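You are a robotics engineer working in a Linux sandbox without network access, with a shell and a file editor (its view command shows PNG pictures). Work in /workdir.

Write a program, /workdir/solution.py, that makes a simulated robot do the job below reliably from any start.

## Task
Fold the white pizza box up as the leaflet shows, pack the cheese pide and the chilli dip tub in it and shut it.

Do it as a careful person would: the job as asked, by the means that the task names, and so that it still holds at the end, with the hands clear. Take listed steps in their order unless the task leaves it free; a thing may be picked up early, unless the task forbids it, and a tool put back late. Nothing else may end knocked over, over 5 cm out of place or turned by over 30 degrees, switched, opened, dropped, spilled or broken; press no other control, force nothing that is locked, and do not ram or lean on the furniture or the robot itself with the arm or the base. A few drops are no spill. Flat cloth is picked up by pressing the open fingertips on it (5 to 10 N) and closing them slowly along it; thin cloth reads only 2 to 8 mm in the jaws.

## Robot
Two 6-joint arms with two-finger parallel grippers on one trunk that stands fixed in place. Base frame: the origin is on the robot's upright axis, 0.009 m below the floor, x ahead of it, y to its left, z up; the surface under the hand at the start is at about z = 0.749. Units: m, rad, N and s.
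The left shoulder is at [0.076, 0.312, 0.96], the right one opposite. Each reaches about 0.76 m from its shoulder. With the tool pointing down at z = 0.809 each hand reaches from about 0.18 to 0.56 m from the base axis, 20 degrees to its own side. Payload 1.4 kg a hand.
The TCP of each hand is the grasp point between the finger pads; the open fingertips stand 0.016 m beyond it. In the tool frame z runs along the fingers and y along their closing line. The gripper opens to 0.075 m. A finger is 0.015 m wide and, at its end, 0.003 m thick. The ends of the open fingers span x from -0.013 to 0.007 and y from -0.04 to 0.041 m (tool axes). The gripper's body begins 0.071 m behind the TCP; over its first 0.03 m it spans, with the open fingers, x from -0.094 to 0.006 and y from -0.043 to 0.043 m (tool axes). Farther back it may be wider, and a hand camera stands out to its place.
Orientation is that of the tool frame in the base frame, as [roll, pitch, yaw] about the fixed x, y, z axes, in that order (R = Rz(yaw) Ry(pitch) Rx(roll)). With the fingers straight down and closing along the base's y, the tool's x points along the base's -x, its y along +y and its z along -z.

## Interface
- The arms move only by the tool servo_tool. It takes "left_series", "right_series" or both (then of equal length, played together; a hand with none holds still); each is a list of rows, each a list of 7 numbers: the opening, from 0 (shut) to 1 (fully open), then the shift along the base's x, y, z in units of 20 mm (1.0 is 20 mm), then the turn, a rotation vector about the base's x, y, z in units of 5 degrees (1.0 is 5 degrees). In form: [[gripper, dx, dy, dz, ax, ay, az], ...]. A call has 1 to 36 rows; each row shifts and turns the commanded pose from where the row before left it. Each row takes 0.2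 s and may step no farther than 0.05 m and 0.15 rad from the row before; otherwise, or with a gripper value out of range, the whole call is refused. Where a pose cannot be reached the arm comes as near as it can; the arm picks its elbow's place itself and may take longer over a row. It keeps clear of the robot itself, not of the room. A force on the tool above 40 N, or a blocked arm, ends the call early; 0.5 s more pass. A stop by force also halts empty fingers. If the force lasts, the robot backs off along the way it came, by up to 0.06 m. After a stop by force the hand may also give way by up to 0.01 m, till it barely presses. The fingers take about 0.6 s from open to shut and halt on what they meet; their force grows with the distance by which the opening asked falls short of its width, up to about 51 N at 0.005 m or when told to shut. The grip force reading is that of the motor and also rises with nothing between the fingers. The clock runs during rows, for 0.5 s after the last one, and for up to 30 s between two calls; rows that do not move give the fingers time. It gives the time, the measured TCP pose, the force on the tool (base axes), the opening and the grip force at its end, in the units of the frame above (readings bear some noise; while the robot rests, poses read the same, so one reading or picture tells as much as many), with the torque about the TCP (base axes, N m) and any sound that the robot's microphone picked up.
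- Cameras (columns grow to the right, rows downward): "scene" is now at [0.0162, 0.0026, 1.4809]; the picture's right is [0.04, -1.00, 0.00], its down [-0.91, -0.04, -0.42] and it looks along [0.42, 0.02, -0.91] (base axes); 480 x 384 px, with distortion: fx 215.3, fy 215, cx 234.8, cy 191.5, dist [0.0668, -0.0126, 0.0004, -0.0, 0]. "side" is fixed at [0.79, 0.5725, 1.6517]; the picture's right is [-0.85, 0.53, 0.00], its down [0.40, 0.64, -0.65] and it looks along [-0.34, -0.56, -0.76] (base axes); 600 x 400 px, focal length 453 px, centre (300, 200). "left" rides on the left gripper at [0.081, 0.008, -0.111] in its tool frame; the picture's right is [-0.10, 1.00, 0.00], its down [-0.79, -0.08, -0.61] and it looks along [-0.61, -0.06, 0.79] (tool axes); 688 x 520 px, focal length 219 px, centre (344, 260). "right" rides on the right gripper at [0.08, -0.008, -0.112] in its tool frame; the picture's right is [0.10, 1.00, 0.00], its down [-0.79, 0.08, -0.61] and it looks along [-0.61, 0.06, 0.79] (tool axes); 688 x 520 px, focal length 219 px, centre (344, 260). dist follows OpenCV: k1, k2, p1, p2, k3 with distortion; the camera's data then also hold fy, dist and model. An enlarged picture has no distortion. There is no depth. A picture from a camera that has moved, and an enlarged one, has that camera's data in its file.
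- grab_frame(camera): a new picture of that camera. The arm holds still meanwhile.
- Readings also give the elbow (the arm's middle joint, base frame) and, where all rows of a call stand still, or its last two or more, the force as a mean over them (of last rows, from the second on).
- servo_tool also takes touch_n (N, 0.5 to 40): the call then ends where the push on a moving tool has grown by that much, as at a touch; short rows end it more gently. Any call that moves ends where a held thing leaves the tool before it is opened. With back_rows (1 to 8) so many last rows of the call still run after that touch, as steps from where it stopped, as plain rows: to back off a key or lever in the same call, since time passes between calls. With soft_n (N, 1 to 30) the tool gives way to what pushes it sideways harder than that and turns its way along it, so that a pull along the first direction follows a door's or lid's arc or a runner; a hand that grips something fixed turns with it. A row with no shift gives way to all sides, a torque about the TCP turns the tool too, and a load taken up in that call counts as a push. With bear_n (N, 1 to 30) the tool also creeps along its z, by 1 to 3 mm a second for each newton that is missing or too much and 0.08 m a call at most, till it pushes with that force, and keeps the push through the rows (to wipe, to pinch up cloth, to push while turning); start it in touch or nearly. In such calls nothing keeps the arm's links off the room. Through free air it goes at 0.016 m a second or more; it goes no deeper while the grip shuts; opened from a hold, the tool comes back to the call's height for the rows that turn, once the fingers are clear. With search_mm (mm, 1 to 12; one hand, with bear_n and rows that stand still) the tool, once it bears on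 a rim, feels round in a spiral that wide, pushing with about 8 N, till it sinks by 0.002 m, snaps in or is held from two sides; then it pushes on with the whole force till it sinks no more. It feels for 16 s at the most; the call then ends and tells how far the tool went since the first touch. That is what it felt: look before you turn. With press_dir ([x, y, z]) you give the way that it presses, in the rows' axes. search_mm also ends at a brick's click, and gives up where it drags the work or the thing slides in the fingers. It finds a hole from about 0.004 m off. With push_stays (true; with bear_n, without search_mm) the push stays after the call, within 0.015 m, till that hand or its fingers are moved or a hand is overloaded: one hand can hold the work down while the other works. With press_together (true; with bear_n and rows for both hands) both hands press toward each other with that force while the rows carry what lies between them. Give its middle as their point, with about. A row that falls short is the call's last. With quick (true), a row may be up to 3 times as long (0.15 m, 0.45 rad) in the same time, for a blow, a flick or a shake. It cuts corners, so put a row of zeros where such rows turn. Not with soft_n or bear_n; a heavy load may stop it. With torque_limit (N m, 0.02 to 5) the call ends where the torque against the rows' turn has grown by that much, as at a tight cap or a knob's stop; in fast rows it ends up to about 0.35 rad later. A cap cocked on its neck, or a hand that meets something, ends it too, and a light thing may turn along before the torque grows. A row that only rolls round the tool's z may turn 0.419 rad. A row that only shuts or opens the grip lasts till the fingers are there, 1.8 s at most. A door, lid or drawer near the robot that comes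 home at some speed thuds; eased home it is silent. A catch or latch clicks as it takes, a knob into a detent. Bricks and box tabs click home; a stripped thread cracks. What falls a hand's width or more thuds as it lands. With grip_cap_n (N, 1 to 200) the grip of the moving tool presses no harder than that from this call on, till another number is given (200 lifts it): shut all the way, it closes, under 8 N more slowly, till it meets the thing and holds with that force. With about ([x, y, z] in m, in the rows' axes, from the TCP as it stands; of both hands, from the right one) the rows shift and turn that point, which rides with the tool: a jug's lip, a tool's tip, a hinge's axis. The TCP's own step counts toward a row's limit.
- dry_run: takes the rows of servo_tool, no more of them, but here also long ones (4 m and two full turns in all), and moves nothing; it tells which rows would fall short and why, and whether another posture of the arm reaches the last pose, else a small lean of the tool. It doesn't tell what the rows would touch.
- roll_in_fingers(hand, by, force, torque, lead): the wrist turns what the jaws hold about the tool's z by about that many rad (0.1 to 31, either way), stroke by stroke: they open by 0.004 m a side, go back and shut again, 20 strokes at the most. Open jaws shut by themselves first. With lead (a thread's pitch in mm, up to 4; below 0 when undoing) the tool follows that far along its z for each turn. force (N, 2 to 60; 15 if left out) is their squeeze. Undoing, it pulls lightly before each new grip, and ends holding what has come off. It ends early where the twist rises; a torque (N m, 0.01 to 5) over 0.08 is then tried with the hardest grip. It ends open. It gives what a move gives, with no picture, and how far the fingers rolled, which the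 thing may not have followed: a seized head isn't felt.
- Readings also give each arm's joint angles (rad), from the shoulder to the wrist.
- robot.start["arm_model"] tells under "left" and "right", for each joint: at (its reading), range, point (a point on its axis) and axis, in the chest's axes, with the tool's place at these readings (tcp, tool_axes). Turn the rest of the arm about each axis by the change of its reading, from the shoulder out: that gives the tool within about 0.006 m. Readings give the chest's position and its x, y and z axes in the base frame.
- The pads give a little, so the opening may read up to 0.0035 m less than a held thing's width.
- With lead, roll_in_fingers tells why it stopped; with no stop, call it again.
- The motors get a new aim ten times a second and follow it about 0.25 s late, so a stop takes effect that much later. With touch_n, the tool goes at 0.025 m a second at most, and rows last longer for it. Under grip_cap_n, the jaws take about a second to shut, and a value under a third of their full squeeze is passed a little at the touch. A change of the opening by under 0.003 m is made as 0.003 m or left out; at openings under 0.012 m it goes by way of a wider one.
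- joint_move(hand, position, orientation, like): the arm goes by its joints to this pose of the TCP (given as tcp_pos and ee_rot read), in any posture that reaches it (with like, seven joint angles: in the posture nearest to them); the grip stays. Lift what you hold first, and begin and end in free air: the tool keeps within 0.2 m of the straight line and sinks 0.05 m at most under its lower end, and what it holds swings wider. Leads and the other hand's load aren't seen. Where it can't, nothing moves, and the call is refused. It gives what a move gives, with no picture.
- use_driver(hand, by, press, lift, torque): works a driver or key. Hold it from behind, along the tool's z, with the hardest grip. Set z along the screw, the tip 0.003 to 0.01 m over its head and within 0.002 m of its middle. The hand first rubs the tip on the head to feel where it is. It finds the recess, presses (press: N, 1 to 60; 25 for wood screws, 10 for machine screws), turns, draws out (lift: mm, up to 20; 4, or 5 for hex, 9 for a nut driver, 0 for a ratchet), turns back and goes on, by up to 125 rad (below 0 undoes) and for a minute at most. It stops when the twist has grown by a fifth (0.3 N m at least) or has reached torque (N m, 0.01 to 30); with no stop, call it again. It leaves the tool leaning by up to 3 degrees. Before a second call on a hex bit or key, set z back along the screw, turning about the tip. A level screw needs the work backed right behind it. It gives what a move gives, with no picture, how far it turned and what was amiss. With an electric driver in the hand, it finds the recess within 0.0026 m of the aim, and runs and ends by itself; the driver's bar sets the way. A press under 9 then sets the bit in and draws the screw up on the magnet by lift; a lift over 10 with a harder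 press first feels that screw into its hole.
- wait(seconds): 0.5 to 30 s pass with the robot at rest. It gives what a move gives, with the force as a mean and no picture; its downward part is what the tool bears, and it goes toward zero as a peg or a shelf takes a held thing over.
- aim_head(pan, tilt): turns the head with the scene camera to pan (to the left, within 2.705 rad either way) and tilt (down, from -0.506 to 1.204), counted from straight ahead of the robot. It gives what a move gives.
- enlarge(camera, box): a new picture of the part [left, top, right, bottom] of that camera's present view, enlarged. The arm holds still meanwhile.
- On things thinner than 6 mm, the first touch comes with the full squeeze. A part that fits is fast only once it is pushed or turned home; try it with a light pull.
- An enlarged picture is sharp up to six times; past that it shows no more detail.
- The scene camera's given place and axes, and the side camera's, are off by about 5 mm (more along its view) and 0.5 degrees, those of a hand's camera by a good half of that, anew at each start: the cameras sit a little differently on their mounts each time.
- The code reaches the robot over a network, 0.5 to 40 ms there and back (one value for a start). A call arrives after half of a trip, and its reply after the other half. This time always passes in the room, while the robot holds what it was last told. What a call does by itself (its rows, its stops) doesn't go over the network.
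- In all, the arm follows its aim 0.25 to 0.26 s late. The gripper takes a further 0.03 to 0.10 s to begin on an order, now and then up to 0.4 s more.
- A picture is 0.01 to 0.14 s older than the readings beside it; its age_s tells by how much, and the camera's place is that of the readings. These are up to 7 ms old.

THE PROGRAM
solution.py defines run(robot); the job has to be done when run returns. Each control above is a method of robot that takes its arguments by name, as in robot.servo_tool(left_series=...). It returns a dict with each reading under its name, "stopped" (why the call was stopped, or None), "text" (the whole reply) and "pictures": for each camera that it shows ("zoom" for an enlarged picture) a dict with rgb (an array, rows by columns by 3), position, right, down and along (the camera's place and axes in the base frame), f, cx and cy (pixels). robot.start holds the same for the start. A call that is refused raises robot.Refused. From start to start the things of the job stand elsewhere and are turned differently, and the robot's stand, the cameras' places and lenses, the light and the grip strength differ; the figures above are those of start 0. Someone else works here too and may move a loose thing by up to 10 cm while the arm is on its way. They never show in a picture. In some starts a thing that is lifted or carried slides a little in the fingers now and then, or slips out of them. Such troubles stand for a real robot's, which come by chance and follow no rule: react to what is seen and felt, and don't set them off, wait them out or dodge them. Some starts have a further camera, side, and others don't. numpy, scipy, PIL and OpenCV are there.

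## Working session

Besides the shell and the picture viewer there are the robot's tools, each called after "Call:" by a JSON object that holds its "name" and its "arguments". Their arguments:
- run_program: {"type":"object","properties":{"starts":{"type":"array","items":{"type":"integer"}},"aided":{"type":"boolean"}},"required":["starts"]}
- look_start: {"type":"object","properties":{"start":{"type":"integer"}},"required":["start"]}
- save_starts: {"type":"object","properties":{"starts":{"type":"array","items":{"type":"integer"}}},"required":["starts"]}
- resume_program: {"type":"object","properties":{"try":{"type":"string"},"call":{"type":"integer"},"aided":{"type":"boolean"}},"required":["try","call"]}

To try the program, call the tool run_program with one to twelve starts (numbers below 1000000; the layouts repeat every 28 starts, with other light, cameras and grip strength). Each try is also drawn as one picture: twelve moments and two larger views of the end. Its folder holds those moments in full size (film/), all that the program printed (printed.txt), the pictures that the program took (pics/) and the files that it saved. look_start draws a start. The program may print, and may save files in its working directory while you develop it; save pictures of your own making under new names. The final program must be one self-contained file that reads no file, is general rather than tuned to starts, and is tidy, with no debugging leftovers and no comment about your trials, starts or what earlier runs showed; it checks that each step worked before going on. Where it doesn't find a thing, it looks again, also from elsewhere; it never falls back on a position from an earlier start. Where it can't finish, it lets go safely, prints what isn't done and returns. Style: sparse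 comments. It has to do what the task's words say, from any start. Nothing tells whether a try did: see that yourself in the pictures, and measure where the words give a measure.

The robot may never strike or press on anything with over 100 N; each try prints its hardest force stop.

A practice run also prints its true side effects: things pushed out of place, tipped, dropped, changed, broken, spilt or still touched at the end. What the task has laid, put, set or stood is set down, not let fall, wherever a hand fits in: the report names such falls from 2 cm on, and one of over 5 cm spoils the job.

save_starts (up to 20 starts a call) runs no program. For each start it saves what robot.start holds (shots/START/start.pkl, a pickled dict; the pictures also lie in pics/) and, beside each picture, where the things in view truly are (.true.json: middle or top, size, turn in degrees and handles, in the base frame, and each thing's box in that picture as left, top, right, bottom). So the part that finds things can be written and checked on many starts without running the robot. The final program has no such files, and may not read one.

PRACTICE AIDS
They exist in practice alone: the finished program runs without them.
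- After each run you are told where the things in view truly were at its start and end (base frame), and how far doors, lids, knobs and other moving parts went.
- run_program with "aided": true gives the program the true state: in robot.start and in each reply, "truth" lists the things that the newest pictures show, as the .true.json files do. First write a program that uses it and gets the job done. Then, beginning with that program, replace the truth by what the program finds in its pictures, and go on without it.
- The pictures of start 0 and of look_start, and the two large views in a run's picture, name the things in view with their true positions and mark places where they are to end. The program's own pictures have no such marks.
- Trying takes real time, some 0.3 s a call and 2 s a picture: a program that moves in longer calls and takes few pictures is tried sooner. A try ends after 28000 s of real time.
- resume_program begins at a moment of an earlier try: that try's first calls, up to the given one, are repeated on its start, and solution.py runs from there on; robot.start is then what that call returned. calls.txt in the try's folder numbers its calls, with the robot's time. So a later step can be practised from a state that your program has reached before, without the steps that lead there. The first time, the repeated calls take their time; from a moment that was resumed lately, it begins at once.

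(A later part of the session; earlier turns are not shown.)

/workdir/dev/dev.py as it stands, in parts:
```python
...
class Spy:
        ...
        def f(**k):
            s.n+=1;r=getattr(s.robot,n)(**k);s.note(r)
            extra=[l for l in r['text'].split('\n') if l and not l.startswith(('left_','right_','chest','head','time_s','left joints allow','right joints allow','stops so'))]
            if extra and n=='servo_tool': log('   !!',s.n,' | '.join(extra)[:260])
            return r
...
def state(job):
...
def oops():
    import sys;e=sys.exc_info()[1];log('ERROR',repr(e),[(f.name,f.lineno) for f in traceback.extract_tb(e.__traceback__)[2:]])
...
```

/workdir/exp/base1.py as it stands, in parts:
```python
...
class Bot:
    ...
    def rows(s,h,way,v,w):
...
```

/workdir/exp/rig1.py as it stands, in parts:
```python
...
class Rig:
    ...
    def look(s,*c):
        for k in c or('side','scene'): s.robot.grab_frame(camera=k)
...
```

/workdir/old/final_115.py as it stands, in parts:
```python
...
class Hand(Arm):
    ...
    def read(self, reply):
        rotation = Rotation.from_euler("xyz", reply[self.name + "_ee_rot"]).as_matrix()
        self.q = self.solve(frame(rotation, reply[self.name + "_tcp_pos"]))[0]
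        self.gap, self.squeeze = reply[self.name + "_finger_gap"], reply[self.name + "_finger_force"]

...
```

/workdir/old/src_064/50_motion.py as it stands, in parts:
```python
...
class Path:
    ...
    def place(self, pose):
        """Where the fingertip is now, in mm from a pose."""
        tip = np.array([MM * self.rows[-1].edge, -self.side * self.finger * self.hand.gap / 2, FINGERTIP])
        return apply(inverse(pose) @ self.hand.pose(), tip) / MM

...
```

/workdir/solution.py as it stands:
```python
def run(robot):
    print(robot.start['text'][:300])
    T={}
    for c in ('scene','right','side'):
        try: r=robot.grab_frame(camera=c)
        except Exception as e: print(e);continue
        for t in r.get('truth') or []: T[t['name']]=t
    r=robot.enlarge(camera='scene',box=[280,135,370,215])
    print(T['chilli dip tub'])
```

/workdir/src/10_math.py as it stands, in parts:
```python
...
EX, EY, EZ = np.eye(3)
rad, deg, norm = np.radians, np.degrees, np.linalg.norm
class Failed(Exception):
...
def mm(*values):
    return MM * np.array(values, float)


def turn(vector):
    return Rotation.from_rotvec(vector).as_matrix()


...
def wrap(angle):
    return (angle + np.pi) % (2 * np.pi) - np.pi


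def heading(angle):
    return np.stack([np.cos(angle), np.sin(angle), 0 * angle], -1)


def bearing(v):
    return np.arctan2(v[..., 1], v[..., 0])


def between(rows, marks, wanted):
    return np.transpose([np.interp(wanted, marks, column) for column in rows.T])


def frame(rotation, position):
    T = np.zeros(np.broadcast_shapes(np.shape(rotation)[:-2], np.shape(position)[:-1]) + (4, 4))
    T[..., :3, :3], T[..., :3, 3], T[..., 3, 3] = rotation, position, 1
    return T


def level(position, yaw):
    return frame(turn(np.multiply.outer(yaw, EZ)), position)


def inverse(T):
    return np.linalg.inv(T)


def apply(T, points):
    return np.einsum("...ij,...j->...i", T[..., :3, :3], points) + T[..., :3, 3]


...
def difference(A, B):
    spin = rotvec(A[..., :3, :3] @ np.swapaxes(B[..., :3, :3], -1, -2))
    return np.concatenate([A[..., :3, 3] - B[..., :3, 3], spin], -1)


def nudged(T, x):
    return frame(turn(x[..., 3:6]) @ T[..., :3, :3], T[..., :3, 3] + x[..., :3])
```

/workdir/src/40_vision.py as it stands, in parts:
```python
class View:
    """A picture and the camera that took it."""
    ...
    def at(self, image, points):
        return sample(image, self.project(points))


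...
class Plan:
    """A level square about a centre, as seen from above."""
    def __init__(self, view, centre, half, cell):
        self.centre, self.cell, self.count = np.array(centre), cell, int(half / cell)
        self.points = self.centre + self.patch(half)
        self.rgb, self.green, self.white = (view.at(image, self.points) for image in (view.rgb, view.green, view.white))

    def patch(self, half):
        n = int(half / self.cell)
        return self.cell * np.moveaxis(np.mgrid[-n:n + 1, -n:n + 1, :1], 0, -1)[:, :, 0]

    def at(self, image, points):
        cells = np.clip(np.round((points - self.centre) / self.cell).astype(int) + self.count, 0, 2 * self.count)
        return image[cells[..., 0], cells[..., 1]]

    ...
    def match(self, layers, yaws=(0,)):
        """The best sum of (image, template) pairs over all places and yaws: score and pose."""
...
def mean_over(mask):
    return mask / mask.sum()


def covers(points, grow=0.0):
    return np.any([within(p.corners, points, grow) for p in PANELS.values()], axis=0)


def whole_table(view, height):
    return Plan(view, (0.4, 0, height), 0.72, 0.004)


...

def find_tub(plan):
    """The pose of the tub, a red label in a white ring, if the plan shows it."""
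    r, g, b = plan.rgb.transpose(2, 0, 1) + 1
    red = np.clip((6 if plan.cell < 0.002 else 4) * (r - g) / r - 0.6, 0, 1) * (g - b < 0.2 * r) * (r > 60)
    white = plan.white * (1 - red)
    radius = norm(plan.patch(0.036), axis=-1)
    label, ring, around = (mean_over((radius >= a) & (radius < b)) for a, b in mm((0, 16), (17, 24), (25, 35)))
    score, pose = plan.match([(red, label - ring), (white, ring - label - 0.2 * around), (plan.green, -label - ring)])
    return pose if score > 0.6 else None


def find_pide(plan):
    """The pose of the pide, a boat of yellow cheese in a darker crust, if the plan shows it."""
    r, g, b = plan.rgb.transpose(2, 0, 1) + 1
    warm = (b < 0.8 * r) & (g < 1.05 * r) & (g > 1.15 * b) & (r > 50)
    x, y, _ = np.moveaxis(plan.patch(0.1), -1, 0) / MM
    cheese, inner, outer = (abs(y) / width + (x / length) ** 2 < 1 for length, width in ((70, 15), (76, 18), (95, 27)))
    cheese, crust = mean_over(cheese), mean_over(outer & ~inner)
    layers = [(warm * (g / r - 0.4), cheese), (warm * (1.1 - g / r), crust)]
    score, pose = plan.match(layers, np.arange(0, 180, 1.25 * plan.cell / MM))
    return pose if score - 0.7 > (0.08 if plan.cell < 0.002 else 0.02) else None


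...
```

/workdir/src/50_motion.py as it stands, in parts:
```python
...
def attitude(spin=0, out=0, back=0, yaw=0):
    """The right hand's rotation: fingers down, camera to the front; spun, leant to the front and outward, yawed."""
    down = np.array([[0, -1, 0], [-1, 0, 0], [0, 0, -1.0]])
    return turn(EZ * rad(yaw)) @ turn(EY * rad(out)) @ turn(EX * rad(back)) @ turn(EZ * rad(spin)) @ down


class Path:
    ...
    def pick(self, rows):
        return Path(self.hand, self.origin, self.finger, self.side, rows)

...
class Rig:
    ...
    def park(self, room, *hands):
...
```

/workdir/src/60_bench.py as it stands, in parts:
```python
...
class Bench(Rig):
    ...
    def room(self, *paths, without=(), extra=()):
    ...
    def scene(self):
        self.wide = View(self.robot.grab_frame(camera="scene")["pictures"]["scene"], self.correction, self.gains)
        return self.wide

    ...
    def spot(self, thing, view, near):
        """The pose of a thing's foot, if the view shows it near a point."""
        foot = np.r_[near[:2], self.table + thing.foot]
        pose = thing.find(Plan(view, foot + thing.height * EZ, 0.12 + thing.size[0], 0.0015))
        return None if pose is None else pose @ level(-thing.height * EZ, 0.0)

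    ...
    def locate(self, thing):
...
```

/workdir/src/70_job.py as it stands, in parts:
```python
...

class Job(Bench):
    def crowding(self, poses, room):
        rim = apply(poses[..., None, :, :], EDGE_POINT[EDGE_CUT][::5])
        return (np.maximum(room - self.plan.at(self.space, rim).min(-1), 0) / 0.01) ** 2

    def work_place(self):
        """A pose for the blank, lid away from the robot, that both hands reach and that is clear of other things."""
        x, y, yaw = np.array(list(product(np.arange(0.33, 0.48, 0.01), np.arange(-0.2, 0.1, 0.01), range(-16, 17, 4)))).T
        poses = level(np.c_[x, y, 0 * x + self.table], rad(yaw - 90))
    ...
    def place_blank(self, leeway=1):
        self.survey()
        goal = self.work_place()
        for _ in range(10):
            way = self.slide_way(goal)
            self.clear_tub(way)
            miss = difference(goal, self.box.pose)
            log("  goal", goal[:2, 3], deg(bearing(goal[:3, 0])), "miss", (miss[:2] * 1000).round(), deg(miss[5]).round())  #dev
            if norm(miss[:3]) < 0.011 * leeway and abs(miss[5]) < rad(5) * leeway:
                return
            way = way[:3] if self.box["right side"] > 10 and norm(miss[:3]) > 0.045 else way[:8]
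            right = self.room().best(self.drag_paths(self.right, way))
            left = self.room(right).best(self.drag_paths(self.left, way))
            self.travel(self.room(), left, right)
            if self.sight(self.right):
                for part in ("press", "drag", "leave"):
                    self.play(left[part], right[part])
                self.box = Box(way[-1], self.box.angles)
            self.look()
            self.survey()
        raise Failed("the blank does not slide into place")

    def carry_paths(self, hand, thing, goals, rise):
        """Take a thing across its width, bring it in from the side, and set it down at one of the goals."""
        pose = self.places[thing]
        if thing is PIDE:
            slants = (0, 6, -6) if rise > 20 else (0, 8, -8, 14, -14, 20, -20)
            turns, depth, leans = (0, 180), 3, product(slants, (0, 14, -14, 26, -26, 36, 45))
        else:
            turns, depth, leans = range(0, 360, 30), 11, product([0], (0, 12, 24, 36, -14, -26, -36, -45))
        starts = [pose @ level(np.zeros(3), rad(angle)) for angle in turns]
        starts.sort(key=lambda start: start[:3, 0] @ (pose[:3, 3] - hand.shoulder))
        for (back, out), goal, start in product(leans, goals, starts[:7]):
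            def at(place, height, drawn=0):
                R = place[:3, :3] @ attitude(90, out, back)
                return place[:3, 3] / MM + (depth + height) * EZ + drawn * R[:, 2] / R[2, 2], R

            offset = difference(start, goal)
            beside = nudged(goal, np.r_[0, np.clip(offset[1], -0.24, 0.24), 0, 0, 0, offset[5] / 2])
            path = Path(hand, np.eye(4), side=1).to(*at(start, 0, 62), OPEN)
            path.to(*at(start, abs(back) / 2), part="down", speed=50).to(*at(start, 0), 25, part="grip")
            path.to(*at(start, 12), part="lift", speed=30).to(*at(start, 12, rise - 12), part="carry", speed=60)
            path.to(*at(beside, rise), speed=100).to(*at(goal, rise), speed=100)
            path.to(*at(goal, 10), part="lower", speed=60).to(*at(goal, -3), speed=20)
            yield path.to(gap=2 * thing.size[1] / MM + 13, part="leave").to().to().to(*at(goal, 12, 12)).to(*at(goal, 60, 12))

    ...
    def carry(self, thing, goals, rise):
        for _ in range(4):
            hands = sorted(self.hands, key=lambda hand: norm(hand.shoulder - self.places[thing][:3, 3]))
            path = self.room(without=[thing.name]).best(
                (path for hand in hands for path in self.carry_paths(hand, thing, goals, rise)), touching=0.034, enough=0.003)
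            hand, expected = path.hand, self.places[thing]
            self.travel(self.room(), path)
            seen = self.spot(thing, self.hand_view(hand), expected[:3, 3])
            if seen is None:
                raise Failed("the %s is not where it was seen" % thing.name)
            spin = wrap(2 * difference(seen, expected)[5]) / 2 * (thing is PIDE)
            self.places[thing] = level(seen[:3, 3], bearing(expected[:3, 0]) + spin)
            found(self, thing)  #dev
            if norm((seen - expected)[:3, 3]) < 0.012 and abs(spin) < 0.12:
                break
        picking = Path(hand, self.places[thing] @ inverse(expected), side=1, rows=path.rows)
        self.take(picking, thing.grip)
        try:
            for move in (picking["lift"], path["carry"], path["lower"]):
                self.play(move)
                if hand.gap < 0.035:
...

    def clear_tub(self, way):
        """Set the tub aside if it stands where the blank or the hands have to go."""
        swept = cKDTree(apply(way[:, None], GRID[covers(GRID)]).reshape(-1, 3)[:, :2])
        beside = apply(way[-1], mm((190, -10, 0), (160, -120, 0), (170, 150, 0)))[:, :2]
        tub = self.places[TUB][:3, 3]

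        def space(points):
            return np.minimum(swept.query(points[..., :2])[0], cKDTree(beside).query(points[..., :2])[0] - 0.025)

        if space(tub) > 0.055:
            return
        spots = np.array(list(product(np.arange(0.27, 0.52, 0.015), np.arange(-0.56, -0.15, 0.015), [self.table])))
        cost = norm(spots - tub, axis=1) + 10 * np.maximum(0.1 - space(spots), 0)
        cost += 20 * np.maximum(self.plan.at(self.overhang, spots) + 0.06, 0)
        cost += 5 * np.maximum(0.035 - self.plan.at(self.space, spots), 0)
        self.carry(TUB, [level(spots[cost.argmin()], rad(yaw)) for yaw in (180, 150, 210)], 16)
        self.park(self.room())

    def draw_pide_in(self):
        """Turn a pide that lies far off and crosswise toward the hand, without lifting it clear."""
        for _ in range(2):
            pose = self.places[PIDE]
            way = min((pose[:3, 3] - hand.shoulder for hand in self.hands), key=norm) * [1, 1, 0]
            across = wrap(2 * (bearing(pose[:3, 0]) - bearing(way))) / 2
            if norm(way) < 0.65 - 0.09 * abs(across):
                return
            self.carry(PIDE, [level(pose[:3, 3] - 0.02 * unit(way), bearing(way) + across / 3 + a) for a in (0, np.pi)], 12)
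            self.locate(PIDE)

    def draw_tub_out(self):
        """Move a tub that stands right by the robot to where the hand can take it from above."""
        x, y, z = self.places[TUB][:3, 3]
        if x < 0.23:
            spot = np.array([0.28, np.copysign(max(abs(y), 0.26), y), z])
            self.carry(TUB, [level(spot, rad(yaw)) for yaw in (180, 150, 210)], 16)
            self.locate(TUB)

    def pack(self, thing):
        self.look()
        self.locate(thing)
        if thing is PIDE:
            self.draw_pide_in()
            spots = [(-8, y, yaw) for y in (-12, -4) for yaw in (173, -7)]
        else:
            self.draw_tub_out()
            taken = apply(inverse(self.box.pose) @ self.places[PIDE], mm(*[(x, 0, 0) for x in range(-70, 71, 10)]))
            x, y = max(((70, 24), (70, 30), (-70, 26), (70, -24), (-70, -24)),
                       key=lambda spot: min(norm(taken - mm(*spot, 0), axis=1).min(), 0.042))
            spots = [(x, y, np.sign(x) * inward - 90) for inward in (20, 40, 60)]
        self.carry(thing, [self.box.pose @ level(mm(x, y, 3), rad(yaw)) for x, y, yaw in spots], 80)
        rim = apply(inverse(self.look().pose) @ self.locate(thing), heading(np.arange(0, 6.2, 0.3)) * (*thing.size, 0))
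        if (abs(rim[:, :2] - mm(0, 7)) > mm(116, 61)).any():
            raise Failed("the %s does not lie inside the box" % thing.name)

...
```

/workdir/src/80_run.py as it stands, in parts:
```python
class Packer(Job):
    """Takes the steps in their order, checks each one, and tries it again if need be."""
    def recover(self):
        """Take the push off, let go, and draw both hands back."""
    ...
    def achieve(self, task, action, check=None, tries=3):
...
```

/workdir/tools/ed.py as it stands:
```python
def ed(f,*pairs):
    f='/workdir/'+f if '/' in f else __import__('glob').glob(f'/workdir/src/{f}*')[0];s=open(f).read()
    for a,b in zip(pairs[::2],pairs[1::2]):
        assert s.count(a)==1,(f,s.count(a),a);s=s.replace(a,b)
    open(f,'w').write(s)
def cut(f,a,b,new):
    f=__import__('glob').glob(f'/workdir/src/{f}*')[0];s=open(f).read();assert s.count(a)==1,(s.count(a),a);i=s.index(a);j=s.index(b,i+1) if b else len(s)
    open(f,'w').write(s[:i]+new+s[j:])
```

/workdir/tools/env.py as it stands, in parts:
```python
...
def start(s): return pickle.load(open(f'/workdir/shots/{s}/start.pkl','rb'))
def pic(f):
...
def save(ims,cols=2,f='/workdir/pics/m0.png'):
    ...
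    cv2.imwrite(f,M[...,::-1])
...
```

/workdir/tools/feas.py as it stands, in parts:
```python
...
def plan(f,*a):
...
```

Call:
{"name": "resume_program", "arguments": {"try": "115_start389", "call": 438, "aided": true}}

```text
start 389: the program ran to its end; ended at 974 s after 4 calls; force stops 0; side effects: none; picture: runs/116_start389/film.png
truly, at the start (base frame, m): white pizza box middle [0.47, -0.112, 0.736], turned -96.0 degrees; cheese pide middle [0.39, 0.215, 0.751], turned -36.0 degrees; white pizza box inside top [0.471, -0.112, 0.737], turned -96.0 degrees; chilli dip tub middle [0.371, -0.325, 0.75], turned -95.0 degrees; white pizza box right front ear middle [0.359, -0.246, 0.736], turned to -0.0 degrees (shut 90.0, open 0.0); white pizza box left front ear middle [0.388, 0.041, 0.736], turned to -0.0 degrees (shut 90.0, open 0.0); white pizza box wall top middle [0.35, -0.1, 0.736], turned to -0.0 degrees (shut 90.0, open 0.0); white pizza box inner wall middle [0.325, -0.097, 0.736], turned to 0.0 degrees (shut 90.0, open 0.0); white pizza box front wall middle [0.376, -0.103, 0.736], turned to -0.0 degrees (shut 90.0, open 0.0); white pizza box right side middle [0.455, -0.256, 0.736], turned to 0.0 degrees (shut 90.0, open 0.0); pide board middle [0.39, 0.215, 0.737], turned -124.0 degrees; white pizza box left side middle [0.484, 0.031, 0.736], turned to 0.0 degrees (shut 90.0, open 0.0); white pizza box right back ear middle [0.548, -0.265, 0.736], turned to 0.0 degrees (shut 90.0, open 0.0); white pizza box back wall middle [0.563, -0.122, 0.736], turned to -0.0 degrees (shut 90.0, open 0.0); white pizza box left back ear middle [0.578, 0.021, 0.736], turned to 0.0 degrees (shut 90.0, open 0.0); white pizza box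 right lid wing middle [0.641, -0.265, 0.736], turned to 0.0 degrees (shut 90.0, open 0.0)
truly, at the end (base frame, m): white pizza box middle [0.377, -0.047, 0.736], turned -90.0 degrees; cheese pide middle [0.375, -0.04, 0.748], turned -97.0 degrees; white pizza box inside top [0.379, -0.047, 0.737], turned -90.0 degrees; chilli dip tub middle [0.399, -0.283, 0.756], turned -18.0 degrees; pide board middle [0.391, 0.215, 0.737], turned -124.0 degrees; white pizza box left lid wing middle [0.519, 0.07, 0.825], turned to 88.0 degrees (shut 90.0, open 0.0); white pizza box left side middle [0.377, 0.074, 0.758], turned to 89.2 degrees (shut 90.0, open 0.0); white pizza box left back ear middle [0.447, 0.049, 0.758], turned to 86.5 degrees (shut 90.0, open 0.0); white pizza box left front ear middle [0.309, 0.046, 0.759], turned to 89.6 degrees (shut 90.0, open 0.0); white pizza box right side middle [0.378, -0.169, 0.758], turned to 89.9 degrees (shut 90.0, open 0.0); white pizza box lid flap middle [0.564, -0.047, 0.876], turned to 75.9 degrees (shut 90.0, open 0.0); white pizza box wall top middle [0.309, -0.047, 0.781], turned to 85.6 degrees (shut 90.0, open 0.0)
truly, parts that move: white pizza box right front ear turns from 90 (shut) to 0 (open) degrees: -0 at the start, -24.5 to 158.1 on the way, 89.6 at the end; white pizza box left front ear turns from 90 (shut) to 0 (open) degrees: -0 at the start, -24.7 to 153.2 on the way, 89.6 at the end; white pizza box wall top turns from 90 (shut) to 0 (open) degrees: -0 at the start, -0 to 98 on the way, 85.6 at the end; white pizza box inner wall turns from 90 (shut) to 0 (open) degrees: 0 at the start, 0 to 110.7 on the way, 93.5 at the end; white pizza box front wall turns from 90 (shut) to 0 (open) degrees: -0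 at the start, -0 to 91.5 on the way, 89.4 at the end; white pizza box right side turns from 90 (shut) to 0 (open) degrees: 0 at the start, 0 to 144.8 on the way, 89.9 at the end; white pizza box left side turns from 90 (shut) to 0 (open) degrees: 0 at the start, 0 to 144.9 on the way, 89.2 at the end; white pizza box right back ear turns from 90 (shut) to 0 (open) degrees: 0 at the start, -24.5 to 153.1 on the way, 89.9 at the end
taken
{'name': 'chilli dip tub', 'centre': [0.399, -0.283, 0.756], 'size': [0.049, 0.049, 0.032], 'yaw': -18.0, 'tilt': 78, 'foot_top_z': [0.719, 0.792]}
```

```bash
cd /workdir && cp old/final_115.py solution.py; ls runs/116_start389/pics; python3 - <<'E'
exec(open('tools/env.py').read())
F=sorted(glob.glob('runs/116_start389/pics/*.png'))
save([pic([f for f in F if 'right' in f][-1])['rgb'],pic([f for f in F if 'zoom' in f][-1])['rgb']])
E
for r in 111_start373 115_start381; do echo $r; tail -75 runs/$r/calls.txt | tr '\n' ';'; echo; done
```

```text
492_left.json
492_left.png
493_scene.json
493_scene.png
494_right.json
494_right.png
495_side.json
495_side.png
496_zoom.json
496_zoom.png
111_start373
377 855.9 s wait;378 855.9 s grab_frame;379 857.4 s servo_tool;380 860.3 s servo_tool;381 861.6 s servo_tool;382 863.3 s servo_tool;383 868.5 s servo_tool;384 868.5 s enlarge;385 868.9 s enlarge;386 869.2 s grab_frame;387 869.8 s enlarge;388 873.6 s servo_tool;389 874.6 s wait;390 874.6 s grab_frame;391 877.3 s servo_tool;392 880.0 s servo_tool;393 882.0 s wait;394 882.9 s servo_tool;395 885.0 s servo_tool;396 889.7 s servo_tool;397 891.6 s servo_tool;398 896.7 s servo_tool;399 896.7 s enlarge;400 897.1 s enlarge;401 897.4 s grab_frame;402 897.9 s enlarge;403 901.6 s servo_tool;404 902.6 s wait;405 902.6 s grab_frame;406 905.4 s servo_tool;407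 907.9 s servo_tool;408 909.9 s wait;409 910.8 s servo_tool;410 916.9 s servo_tool;411 919.4 s servo_tool;412 921.8 s servo_tool;413 926.9 s servo_tool;414 926.9 s enlarge;415 927.2 s grab_frame;416 927.7 s enlarge;417 928.6 s enlarge;418 929.0 s grab_frame;419 929.0 s enlarge;420 931.8 s servo_tool;421 932.8 s wait;422 932.8 s grab_frame;423 934.8 s servo_tool;424 937.3 s servo_tool;425 939.3 s wait;426 940.2 s servo_tool;427 945.6 s servo_tool;428 948.1 s servo_tool;429 950.6 s servo_tool;430 955.1 s servo_tool;431 955.1 s enlarge;432 955.5 s grab_frame;433 955.6 s enlarge;434 955.6 s enlarge;435 957.0 s enlarge;436 965.7 s servo_tool;437 966.7 s wait;438 966.7 s grab_frame;439 968.8 s servo_tool;440 971.5 s servo_tool;441 977.6 s servo_tool;442 980.8 s servo_tool;443 985.3 s servo_tool;444 987.3 s servo_tool;445 988.9 s servo_tool;446 991.6 s servo_tool;447 992.9 s servo_tool;448 1001.4 s wait;449 1003.1 s servo_tool;450 1008.6 s servo_tool;451 1008.7 s enlarge;
115_start381
382 862.7 s servo_tool;383 867.4 s servo_tool;384 871.7 s servo_tool;385 871.7 s enlarge;386 873.6 s grab_frame;387 873.7 s enlarge;388 874.1 s enlarge;389 874.4 s grab_frame;390 874.7 s enlarge;391 880.1 s servo_tool;392 881.1 s wait;393 881.1 s grab_frame;394 883.6 s servo_tool;395 886.3 s servo_tool;396 888.3 s wait;397 890.5 s servo_tool;398 892.9 s servo_tool;399 895.0 s wait;400 895.9 s servo_tool;401 902.0 s servo_tool;402 904.6 s servo_tool;403 907.3 s servo_tool;404 912.0 s servo_tool;405 912.0 s enlarge;406 912.3 s grab_frame;407 912.6 s enlarge;408 913.2 s enlarge;409 913.4 s grab_frame;410 913.5 s enlarge;411 916.6 s servo_tool;412 917.7 s wait;413 917.7 s grab_frame;414 919.6 s servo_tool;415 923.6 s servo_tool;416 925.6 s wait;417 926.5 s servo_tool;418 928.5 s servo_tool;419 929.4 s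 servo_tool;420 932.5 s servo_tool;421 932.5 s enlarge;422 932.8 s enlarge;423 933.0 s grab_frame;424 933.1 s enlarge;425 938.7 s servo_tool;426 939.7 s wait;427 939.7 s grab_frame;428 941.7 s servo_tool;429 944.4 s servo_tool;430 946.5 s wait;431 947.4 s servo_tool;432 953.3 s servo_tool;433 955.9 s servo_tool;434 958.4 s servo_tool;435 962.9 s servo_tool;436 962.9 s enlarge;437 963.2 s grab_frame;438 963.2 s enlarge;439 963.3 s enlarge;440 964.2 s enlarge;441 971.7 s servo_tool;442 972.8 s wait;443 972.8 s grab_frame;444 974.9 s servo_tool;445 977.2 s servo_tool;446 983.4 s servo_tool;447 987.0 s servo_tool;448 991.6 s servo_tool;449 993.6 s servo_tool;450 995.1 s servo_tool;451 997.9 s servo_tool;452 999.2 s servo_tool;453 1007.7 s wait;454 1009.5 s servo_tool;455 1014.8 s servo_tool;456 1014.8 s enlarge;
```

View /workdir/pics/m0.png

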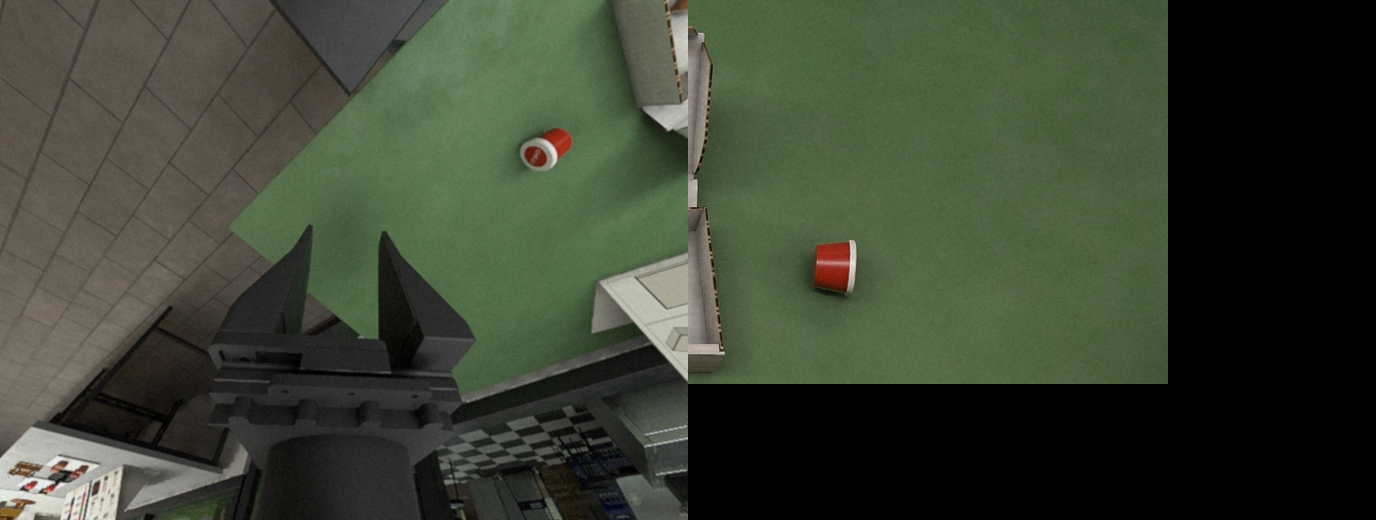

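```bash
cd /workdir && grep -n "^def " -A3 src/10_math.py | grep -A4 "def between\|def mm\|def heading\|def frame\|def level\|def difference\|def nudged" | grep -v '^--' | cut -d- -f2- | head -44; python3 - <<'E'
exec(open('tools/ed.py').read())
import re
s=open('src/40_vision.py').read()
a=s.index('def find_tub(');b=s.index('def find_pide(')
s=s[:a]+'''def tub_colours(plan, rotation, ray):
    """The red and the white of a tub that is turned so, as a plan at the height of a standing tub's lid shows them."""
    profile = mm((0, -16), (19, -16), (23, 11), (24.5, 11), (24.5, 16), (0, 16))
    r, z = between(profile, (0, 19, 46, 48, 53, 77), np.arange(78)).T
    rings = heading(np.arange(0, 6.28, 0.04))[:, None] * r[:, None] + np.outer(z, EZ)
    points, pale = rings.reshape(-1, 3) @ rotation.T, np.tile((z > 0.0105) & (r > 0.0165), len(rings))
    heights = points[:, 2] - points[:, 2].min() - np.ptp(z)
    picture = np.zeros(plan.patch(0.06).shape[:2])
    cells = np.round((points - np.outer(heights / ray[2], ray))[:, :2] / plan.cell) + len(picture) // 2
    order = np.argsort(-points @ ray)
    picture[tuple(np.clip(cells[order], 0, len(picture) - 1).astype(int).T)] = 1 + pale[order]
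    return picture == 1, picture == 2


def find_tub(plan):
    """The pose of the tub, if the plan shows it. One that stands on its lid counts as lying: it takes the same turn."""
    r, g, b = plan.rgb.transpose(2, 0, 1) + 1
    fine = plan.cell < 0.002
    red = np.clip((6 if fine else 4) * (r - g) / r - 0.6, 0, 1) * (g - b < 0.2 * r) * (r > 60)
    white = plan.white * (1 - red)
    radius = norm(plan.patch(0.036), axis=-1)
    label, ring, around = (mean_over((radius >= a) & (radius < b)) for a, b in mm((0, 16), (17, 24), (25, 35)))
    score, lid = plan.match([(red, label - ring), (white, ring - label - 0.2 * around), (plan.green, -label - ring)])
    redness, blot = plan.match([(red, label - mean_over(radius > 0.032))])
    if not fine:
        return lid if score > 0.6 else blot if redness > 0.5 else None
    fits = []
    for tilt, yaw in [(0, 0), (180, 180), *product([TUB_TILT], range(0, 360, 6))]:
        reds, whites = tub_colours(plan, turn(EZ * rad(yaw)) @ turn(EY * rad(tilt)), blot[:3, 3] - plan.eye)
        area, pose = plan.match([(2 * red - 1, reds), (2 * white - 1, whites)])
        fits.append((area * plan.cell ** 2, tilt, yaw, pose))
    area, tilt, yaw, pose = max(fits)
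    log("     tub fit", round(score, 2), round(fits[0][0] * 1e6), [(round(f[0] * 1e6), *f[1:3]) for f in sorted(fits)[-1:]])  #dev
    if tilt and area > 0.0006:
        return lying(pose[:3, 3], rad(yaw))
    return lid if score > 0.6 else None


def lying(point, yaw, way=1):
    return level(point, yaw) @ frame(turn(way * EY * rad(TUB_TILT)), np.zeros(3))


def upright(pose):
    return pose[2, 2] > 0.9


'''+s[b:]
s=s.replace('''        self.points = self.centre + self.patch(half)
''','''        self.points, self.eye = self.centre + self.patch(half), view.eye
''')
s='TUB_TILT = 78\n\n\n'+s
open('src/40_vision.py','w').write(s)
ed('60','pose @ level(-thing.height * EZ, 0.0)','level(-thing.height * EZ, 0.0) @ pose')
ed('70','''        else:
            turns, depth, leans = range(0, 360, 30), 11, product([0], (0, 12, 24, 36, -14, -26, -36, -45))
''','''        elif upright(pose):
            turns, depth, leans = range(0, 360, 30), 11, product([0], (0, 12, 24, 36, -14, -26, -36, -45))
        else:
            turns, depth, leans = (0, 180), 13, product([0], (-36, 42, -30, 48, -78, 78, -60, 60, -96, 96, -110, 110))
''',
'''            offset = difference(start, goal)
            beside = nudged(goal, np.r_[0, np.clip(offset[1], -0.24, 0.24), 0, 0, 0, offset[5] / 2])
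''','''            if max((place[:3, :3] @ attitude(90, out, back))[2, 2] for place in (start, goal)) > -0.6:
                continue
            swing = wrap(bearing(start[:3, 1]) - bearing(goal[:3, 1]))
            beside = nudged(goal, np.r_[0, np.clip(start[1, 3] - goal[1, 3], -0.24, 0.24), 0, 0, 0, swing / 2])
''',
'''            if seen is None:
''','''            if seen is None or upright(seen) != upright(expected):
''',
'''            spin = wrap(2 * difference(seen, expected)[5]) / 2 * (thing is PIDE)
            self.places[thing] = level(seen[:3, 3], bearing(expected[:3, 0]) + spin)
''','''            spin = wrap(2 * difference(seen, expected)[5]) / 2
            self.places[thing] = frame(turn(EZ * spin) @ expected[:3, :3], seen[:3, 3])
''')
s=open('src/70_job.py').read()
a=s.index('    def clear_tub(');b=s.index('    def draw_pide_in(')
s=s[:a]+'''    def set_tub_aside(self, way):
        """Stand the tub on free table, clear of the blank's way; a fallen one may first be laid there."""
        pose = self.places[TUB]
        spots = np.array(list(product(np.arange(0.27, 0.52, 0.015), np.arange(-0.56, -0.15, 0.015), [self.table])))
        cost = norm(spots - pose[:3, 3], axis=1) + 10 * np.maximum(0.1 - clearance(way, spots), 0)
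        cost += 20 * np.maximum(self.plan.at(self.overhang, spots) + 0.06, 0)
        cost += 5 * np.maximum(0.035 - self.plan.at(self.space, spots), 0)
        spot = spots[cost.argmin()]
        goals = [level(spot, rad(yaw)) for yaw in (180, 150, 210)]
        if upright(pose):
            self.carry(TUB, goals, 16)
        else:
            self.carry(TUB, goals + [level(spot, rad(250)), lying(spot, rad(240)), lying(spot, np.pi, -1)], 70)
        self.locate(TUB)

'''+s[b:]
a=s.index('    def draw_tub_out(');b=s.index('    def pack(')
s=s[:a]+'''    def ready_tub(self):
        """Move a tub that has fallen over, or stands right by the robot, till the hand can take it from above."""
        for _ in range(4):
            if upright(self.places[TUB]) and self.places[TUB][0, 3] > 0.23:
                return
            self.set_tub_aside(self.box.pose[None])
        raise Failed("the tub does not stand up")

'''+s[b:]
s=s.replace('self.draw_tub_out()','self.ready_tub()')
s=s.replace('''            self.clear_tub(way)
''','''            if clearance(way, self.places[TUB][:3, 3]) < 0.055:
                self.set_tub_aside(way)
''')
s=s.replace('''class Job(Bench):''','''def clearance(way, points):
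    """How far points are from the flat blank on its way through these poses, and from the hands' work at the last."""
    swept = apply(way[:, None], GRID[covers(GRID)]).reshape(-1, 3)
    beside = apply(way[-1], mm((190, -10, 0), (160, -120, 0), (170, 150, 0)))
    from_blank, from_hands = (cKDTree(taken[:, :2]).query(points[..., :2])[0] for taken in (swept, beside))
    return np.minimum(from_blank, from_hands - 0.025)


class Job(Bench):''')
s=s.replace('''            way = way[:3] if self.box["right side"] > 10 and norm(miss[:3]) > 0.045 else way[:8]
''','''            stroke = 0.045 if self.box["right side"] > 10 else 0.08
            way = way[:3] if norm(miss[:3]) > stroke and abs(miss[5]) < rad(40) else way[:8]
''').replace("for _ in range(10):\n            way","for _ in range(12):\n            way")
s=s.replace('''        rim = apply(inverse(self.look().pose) @ self.locate(thing), heading(np.arange(0, 6.2, 0.3)) * (*thing.size, 0))
        if (abs(rim[:, :2] - mm(0, 7)) > mm(116, 61)).any():''','''        pose = inverse(self.look().pose) @ self.locate(thing)
        rim = apply(pose, heading(np.arange(0, 6.2, 0.3)) * (*thing.size, 0))
        if (abs(rim[:, :2] - mm(0, 7)) > mm(116, 61)).any() or not upright(pose):''')
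open('src/70_job.py','w').write(s)
E
python3 - <<'E'
exec(open('/workdir/tools/env.py').read())
log=print
for n in ('496_zoom','494_right','493_scene'):
    v=View(pic(f'/workdir/runs/116_start389/pics/{n}.png'));t=time.time()
    p=find_tub(Plan(v,(.4,-.28,.767),.145,.0015) if 'scene' not in n else whole_table(v,.767));print(n,None if p is None else (p[:3,3]*1000,p[:3,2]),time.time()-t)
E
```

```text
22:def mm(*values):
    return MM * np.array(values, float)


26:def turn(vector):
46:def heading(angle):
    return np.stack([np.cos(angle), np.sin(angle), 0 * angle], -1)


50:def bearing(v):
54:def between(rows, marks, wanted):
    return np.transpose([np.interp(wanted, marks, column) for column in rows.T])


58:def frame(rotation, position):
    T = np.zeros(np.broadcast_shapes(np.shape(rotation)[:-2], np.shape(position)[:-1]) + (4, 4))
    T[..., :3, :3], T[..., :3, 3], T[..., 3, 3] = rotation, position, 1
    return T
64:def level(position, yaw):
    return frame(turn(np.multiply.outer(yaw, EZ)), position)


68:def inverse(T):
80:def difference(A, B):
    spin = rotvec(A[..., :3, :3] @ np.swapaxes(B[..., :3, :3], -1, -2))
    return np.concatenate([A[..., :3, 3] - B[..., :3, 3], spin], -1)

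85:def nudged(T, x):
    return frame(turn(x[..., 3:6]) @ T[..., :3, :3], T[..., :3, 3] + x[..., :3])


     tub fit 0.57 -513 [(1191, 78, 258)]
496_zoom (array([ 395.5, -298. ,  767. ]), array([-0.2 , -0.96,  0.21])) 0.30910706520080566
     tub fit 0.31 -536 [(1732, 78, 264)]
494_right (array([ 389.5, -298. ,  767. ]), array([-0.1 , -0.97,  0.21])) 0.32860326766967773
493_scene (array([ 384., -288.,  767.]), array([0., 0., 1.])) 0.04331469535827637
```

```bash
cd /workdir && cat >> dev/dev.py <<'E'
DROP={}
def stage_drops():
    old=Packer.play
    def play(s,*paths,**k):
        p=paths[0]
        if DROP.get('part')==p.rows[0].part:
            n=max(1,int(DROP['f']*len(p.rows)));DROP.clear();old(s,p.pick(p.rows[:n]).to(gap=70).to().to().to());old(s,p.pick(p.rows[n-1:n]*5));log('DROPPED');return
        old(s,*paths,**k)
    Packer.play=play
def tell(job,name='chilli dip tub'):
    job.park(job.room());job.scene();t=job.robot.T[name];log('TRUE',t['centre'],t['yaw'],t['tilt'],state(job))
E
tools/build <<'E'
FROM='112_start375/cp407'
def script(job,resumed):
    stage_drops()
    job.locate(TUB)
    for (x,y),yaw,way in (((.36,-.33),180,-1),((.42,-.3),230,1),((.33,-.4),120,1)):
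        log('#### lay',x,y,yaw,way)
        old=Packer.carry_paths
        job.places[TUB]=job.places[TUB]@level(np.zeros(3),np.pi)
        keep=globals()['upright'];
        def cp(s,hand,thing,goals,rise):
            globals()['upright']=lambda p:False
            L=list(old(s,hand,thing,goals,rise));globals()['upright']=keep;return L
        Packer.carry_paths=cp
        try: job.carry(TUB,[lying(np.array([x,y,job.table]),rad(yaw),way)],25)
        except Failed: oops();job.recover()
        Packer.carry_paths=old
        tell(job)
        job.achieve('ready',lambda _:(job.locate(TUB),job.ready_tub()))
        tell(job)
E
```

```text
(no output)
```

Call:
{"name": "resume_program", "arguments": {"try": "112_start375", "call": 407, "aided": true}}

```text
start 375: the program ran to its end; ended at 1017 s after 56 calls; force stops 0; side effects: none; picture: runs/117_start375/film.png
truly, at the start (base frame, m): white pizza box middle [0.381, -0.014, 0.746], turned -75.0 degrees; cheese pide middle [0.431, 0.243, 0.761], turned 15.0 degrees; white pizza box inside top [0.382, -0.013, 0.747], turned -75.0 degrees; chilli dip tub middle [0.248, -0.238, 0.76], turned -171.0 degrees; white pizza box inner wall middle [0.24, -0.05, 0.746], turned to -0.0 degrees (shut 90.0, open 0.0); white pizza box wall top middle [0.264, -0.044, 0.746], turned to -0.0 degrees (shut 90.0, open 0.0); white pizza box front wall middle [0.289, -0.037, 0.746], turned to -0.0 degrees (shut 90.0, open 0.0); white pizza box right front ear middle [0.323, -0.178, 0.746], turned to -0.0 degrees (shut 90.0, open 0.0); white pizza box right side middle [0.417, -0.153, 0.746], turned to 0.0 degrees (shut 90.0, open 0.0); white pizza box left front ear middle [0.251, 0.101, 0.746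], turned to -0.0 degrees (shut 90.0, open 0.0); pide board middle [0.431, 0.243, 0.747], turned -73.0 degrees; white pizza box back wall middle [0.472, 0.01, 0.746], turned to -0.0 degrees (shut 90.0, open 0.0); white pizza box left side middle [0.344, 0.126, 0.746], turned to 0.0 degrees (shut 90.0, open 0.0); white pizza box right back ear middle [0.507, -0.13, 0.746], turned to 0.0 degrees (shut 90.0, open 0.0); white pizza box left back ear middle [0.435, 0.149, 0.746], turned to 0.0 degrees (shut 90.0, open 0.0); white pizza box lid middle [0.558, 0.032, 0.746], turned to -0.0 degrees (shut 90.0, open 0.0)
truly, at the end (base frame, m): white pizza box middle [0.375, 0.0, 0.746], turned -91.0 degrees; cheese pide middle [0.374, 0.011, 0.758], turned -98.0 degrees; white pizza box inside top [0.376, 0.0, 0.747], turned -91.0 degrees; chilli dip tub middle [0.419, -0.315, 0.76], turned -121.0 degrees; pide board middle [0.431, 0.243, 0.747], turned -73.0 degrees
truly, parts that move: white pizza box inner wall turns from 90 (shut) to 0 (open) degrees: -0 at the start, -0 to 109.9 on the way, 92.3 at the end; white pizza box wall top turns from 90 (shut) to 0 (open) degrees: -0 at the start, -0 to 97.2 on the way, 86.8 at the end; white pizza box front wall turns from 90 (shut) to 0 (open) degrees: -0 at the start, -0 to 91.4 on the way, 89.3 at the end; white pizza box right front ear turns from 90 (shut) to 0 (open) degrees: -0 at the start, -27.9 to 152.9 on the way, 89.6 at the end; white pizza box right side turns from 90 (shut) to 0 (open) degrees: 0 at the start, 0 to 146.5 on the way, 90 at the end; white pizza box left front ear turns from 90 (shut) to 0 (open) degrees: -0 at the start, -27.9 to 152.6 on the way, 89.6 at the end; white pizza box back wall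 turns from 90 (shut) to 0 (open) degrees: -0 at the start, -0.9 to 90.5 on the way, 36.3 at the end; white pizza box left side turns from 90 (shut) to 0 (open) degrees: 0 at the start, 0 to 146.4 on the way, 89.3 at the end
```

```bash
cd /workdir && cut -c1-130 runs/117_start375/log.txt | grep -v '^   look\|r.grip\|r.lift\|r.carry' | head -110
```

```text
resume /workdir/runs/112_start375/cp407_922.pkl
     tub fit 1.9 1442 [(1442, 0, 0)]
   found tub [ 272. -352.] 0 [ 4. -2.] 159.0 0
#### lay 0.36 -0.33 180 -1
  why 0 right reach -0.09 leave [0.08 1.05 1.08 1.63 1.55 0.06] plate -34 carry h139
  why 1 right reach -0.96 start [ 0.16  0.68  1.66  1.53  1.49 -3.02]
  why 2 right reach -0.19 down [ 0.57 -0.2   3.25 -0.67  1.99  0.41] plate -34 carry h139
  why 3 right reach -0.98 down [ 0.15  0.81  1.51  1.65  1.49 -3.04]
  why 4 left reach -5.36 carry [0.96 1.55 0.24 1.76 1.06 0.88] things -12 lower h76 plate -34 carry h139
  why 5 left reach -7.58 carry [ 1.18  1.56  0.24  1.97  1.69 -0.15] things -12 lower h76 plate -1 lift h76
  why 6 left reach -5.06 carry [0.98 1.53 0.24 1.7  1.14 0.93] things -14 leave h76 plate -34 carry h139
  why 7 left reach -7.08 carry [ 1.17  1.54  0.24  1.89  1.67 -0.16] things -14 leave h76 plate 1 lift h76
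ERROR Failed('no way for the hand within reach') [('best', 805)]
TRUE [0.268, -0.35, 0.76] 159.0 0 
     tub fit 1.9 1435 [(1435, 0, 0)]
   found tub [ 272. -352.] 0 [ 4. -2.] 159.0 0
== CP 414 ready t 926 real 989
TRUE [0.268, -0.35, 0.76] 159.0 0 
#### lay 0.42 -0.3 230 1
    plan right 6 #0
     tub fit 1.9 1592 [(1592, 0, 0)]
   found tub [ 270. -350.] 180 [ 3. -1.] 159.0 0
     r.down (274 -353 767) e(2 -1 1) F(-1 0 -1) 
   take 46.1 9.3
     r.lower (430 -303 774) e(10 -3 11) F(2 2 -6) g46 
     r.leave (412 -308 834) e(-1 0 -4) F(-1 -1 2) 
TRUE [0.422, -0.303, 0.766] -165.0 78 
     tub fit 0.32 -536 [(1054, 78, 234)]
   found tub [ 425. -302.] -126 [3. 1.] -165.0 78
    plan right 33 #4
     tub fit 1.08 -332 [(2192, 78, 234)]
   found tub [ 428. -294.] -126 [ 6. 10.] -165.0 78
     r.down (425 -304 767) e(0 -1 1) F(1 1 -2) 
   take 45.2 8.6
     r.lower (421 -308 766) e(1 -3 3) F(1 1 -2) g45 
     r.leave (414 -315 833) e(-1 -1 -4) F(0 0 1) 
     tub fit 0.44 -472 [(1086, 78, 234)]
   found tub [ 419. -317.] -126 [ 3. -1.] -173.0 79
    plan right 10 #3
     tub fit 1.05 -382 [(2107, 78, 228)]
   found tub [ 424. -310.] -132 [8. 7.] -173.0 79
     r.down (418 -319 766) e(-1 -2 0) F(1 1 -2) 
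   take 46.3 4.7
     r.lower (421 -322 763) e(1 -2 1) F(0 1 1) g46 
     r.leave (422 -315 834) e(-1 -4 -4) F(0 2 2) 
     tub fit 1.89 1331 [(1331, 0, 0)]
   found tub [ 422. -316.] 0 [ 3. -1.] -121.0 0
== CP 455 ready t 1013 real 1065
TRUE [0.419, -0.315, 0.76] -121.0 0 
#### lay 0.33 -0.4 120 1
  why 0 right reach -0.89 start [0.04 1.5  0.24 2.02 1.57 0.03] plate 3 carry h139
  why 1 right reach -1.01 lift [ 0.08  0.43  2.79 -0.73  1.63 -3.07]
  why 2 right reach -0.44 start [0.04 1.46 0.24 1.95 1.58 0.04] plate -0 carry h139
  why 3 right reach -1.01 lift [ 0.08  0.35  2.71 -0.46  1.62 -3.07]
  why 4 left reach -6.62 start [0.84 1.51 0.24 1.86 1.11 0.75] things -11 grip h99
  why 5 left reach -2.01 carry [ 1.17  1.45  0.24  1.28  1.6  -1.49]
  why 6 left reach -6.13 start [0.86 1.49 0.24 1.79 1.18 0.81] things -11 down h61
  why 7 left reach -2.04 carry [ 1.19  1.47  0.24  1.28  1.78 -1.72]
ERROR Failed('no way for the hand within reach') [('best', 805)]
TRUE [0.419, -0.315, 0.76] -121.0 0 
     tub fit 1.89 1333 [(1333, 0, 0)]
   found tub [ 422. -316.] 0 [ 3. -1.] -121.0 0
== CP 462 ready t 1017 real 1070
TRUE [0.419, -0.315, 0.76] -121.0 0 
```

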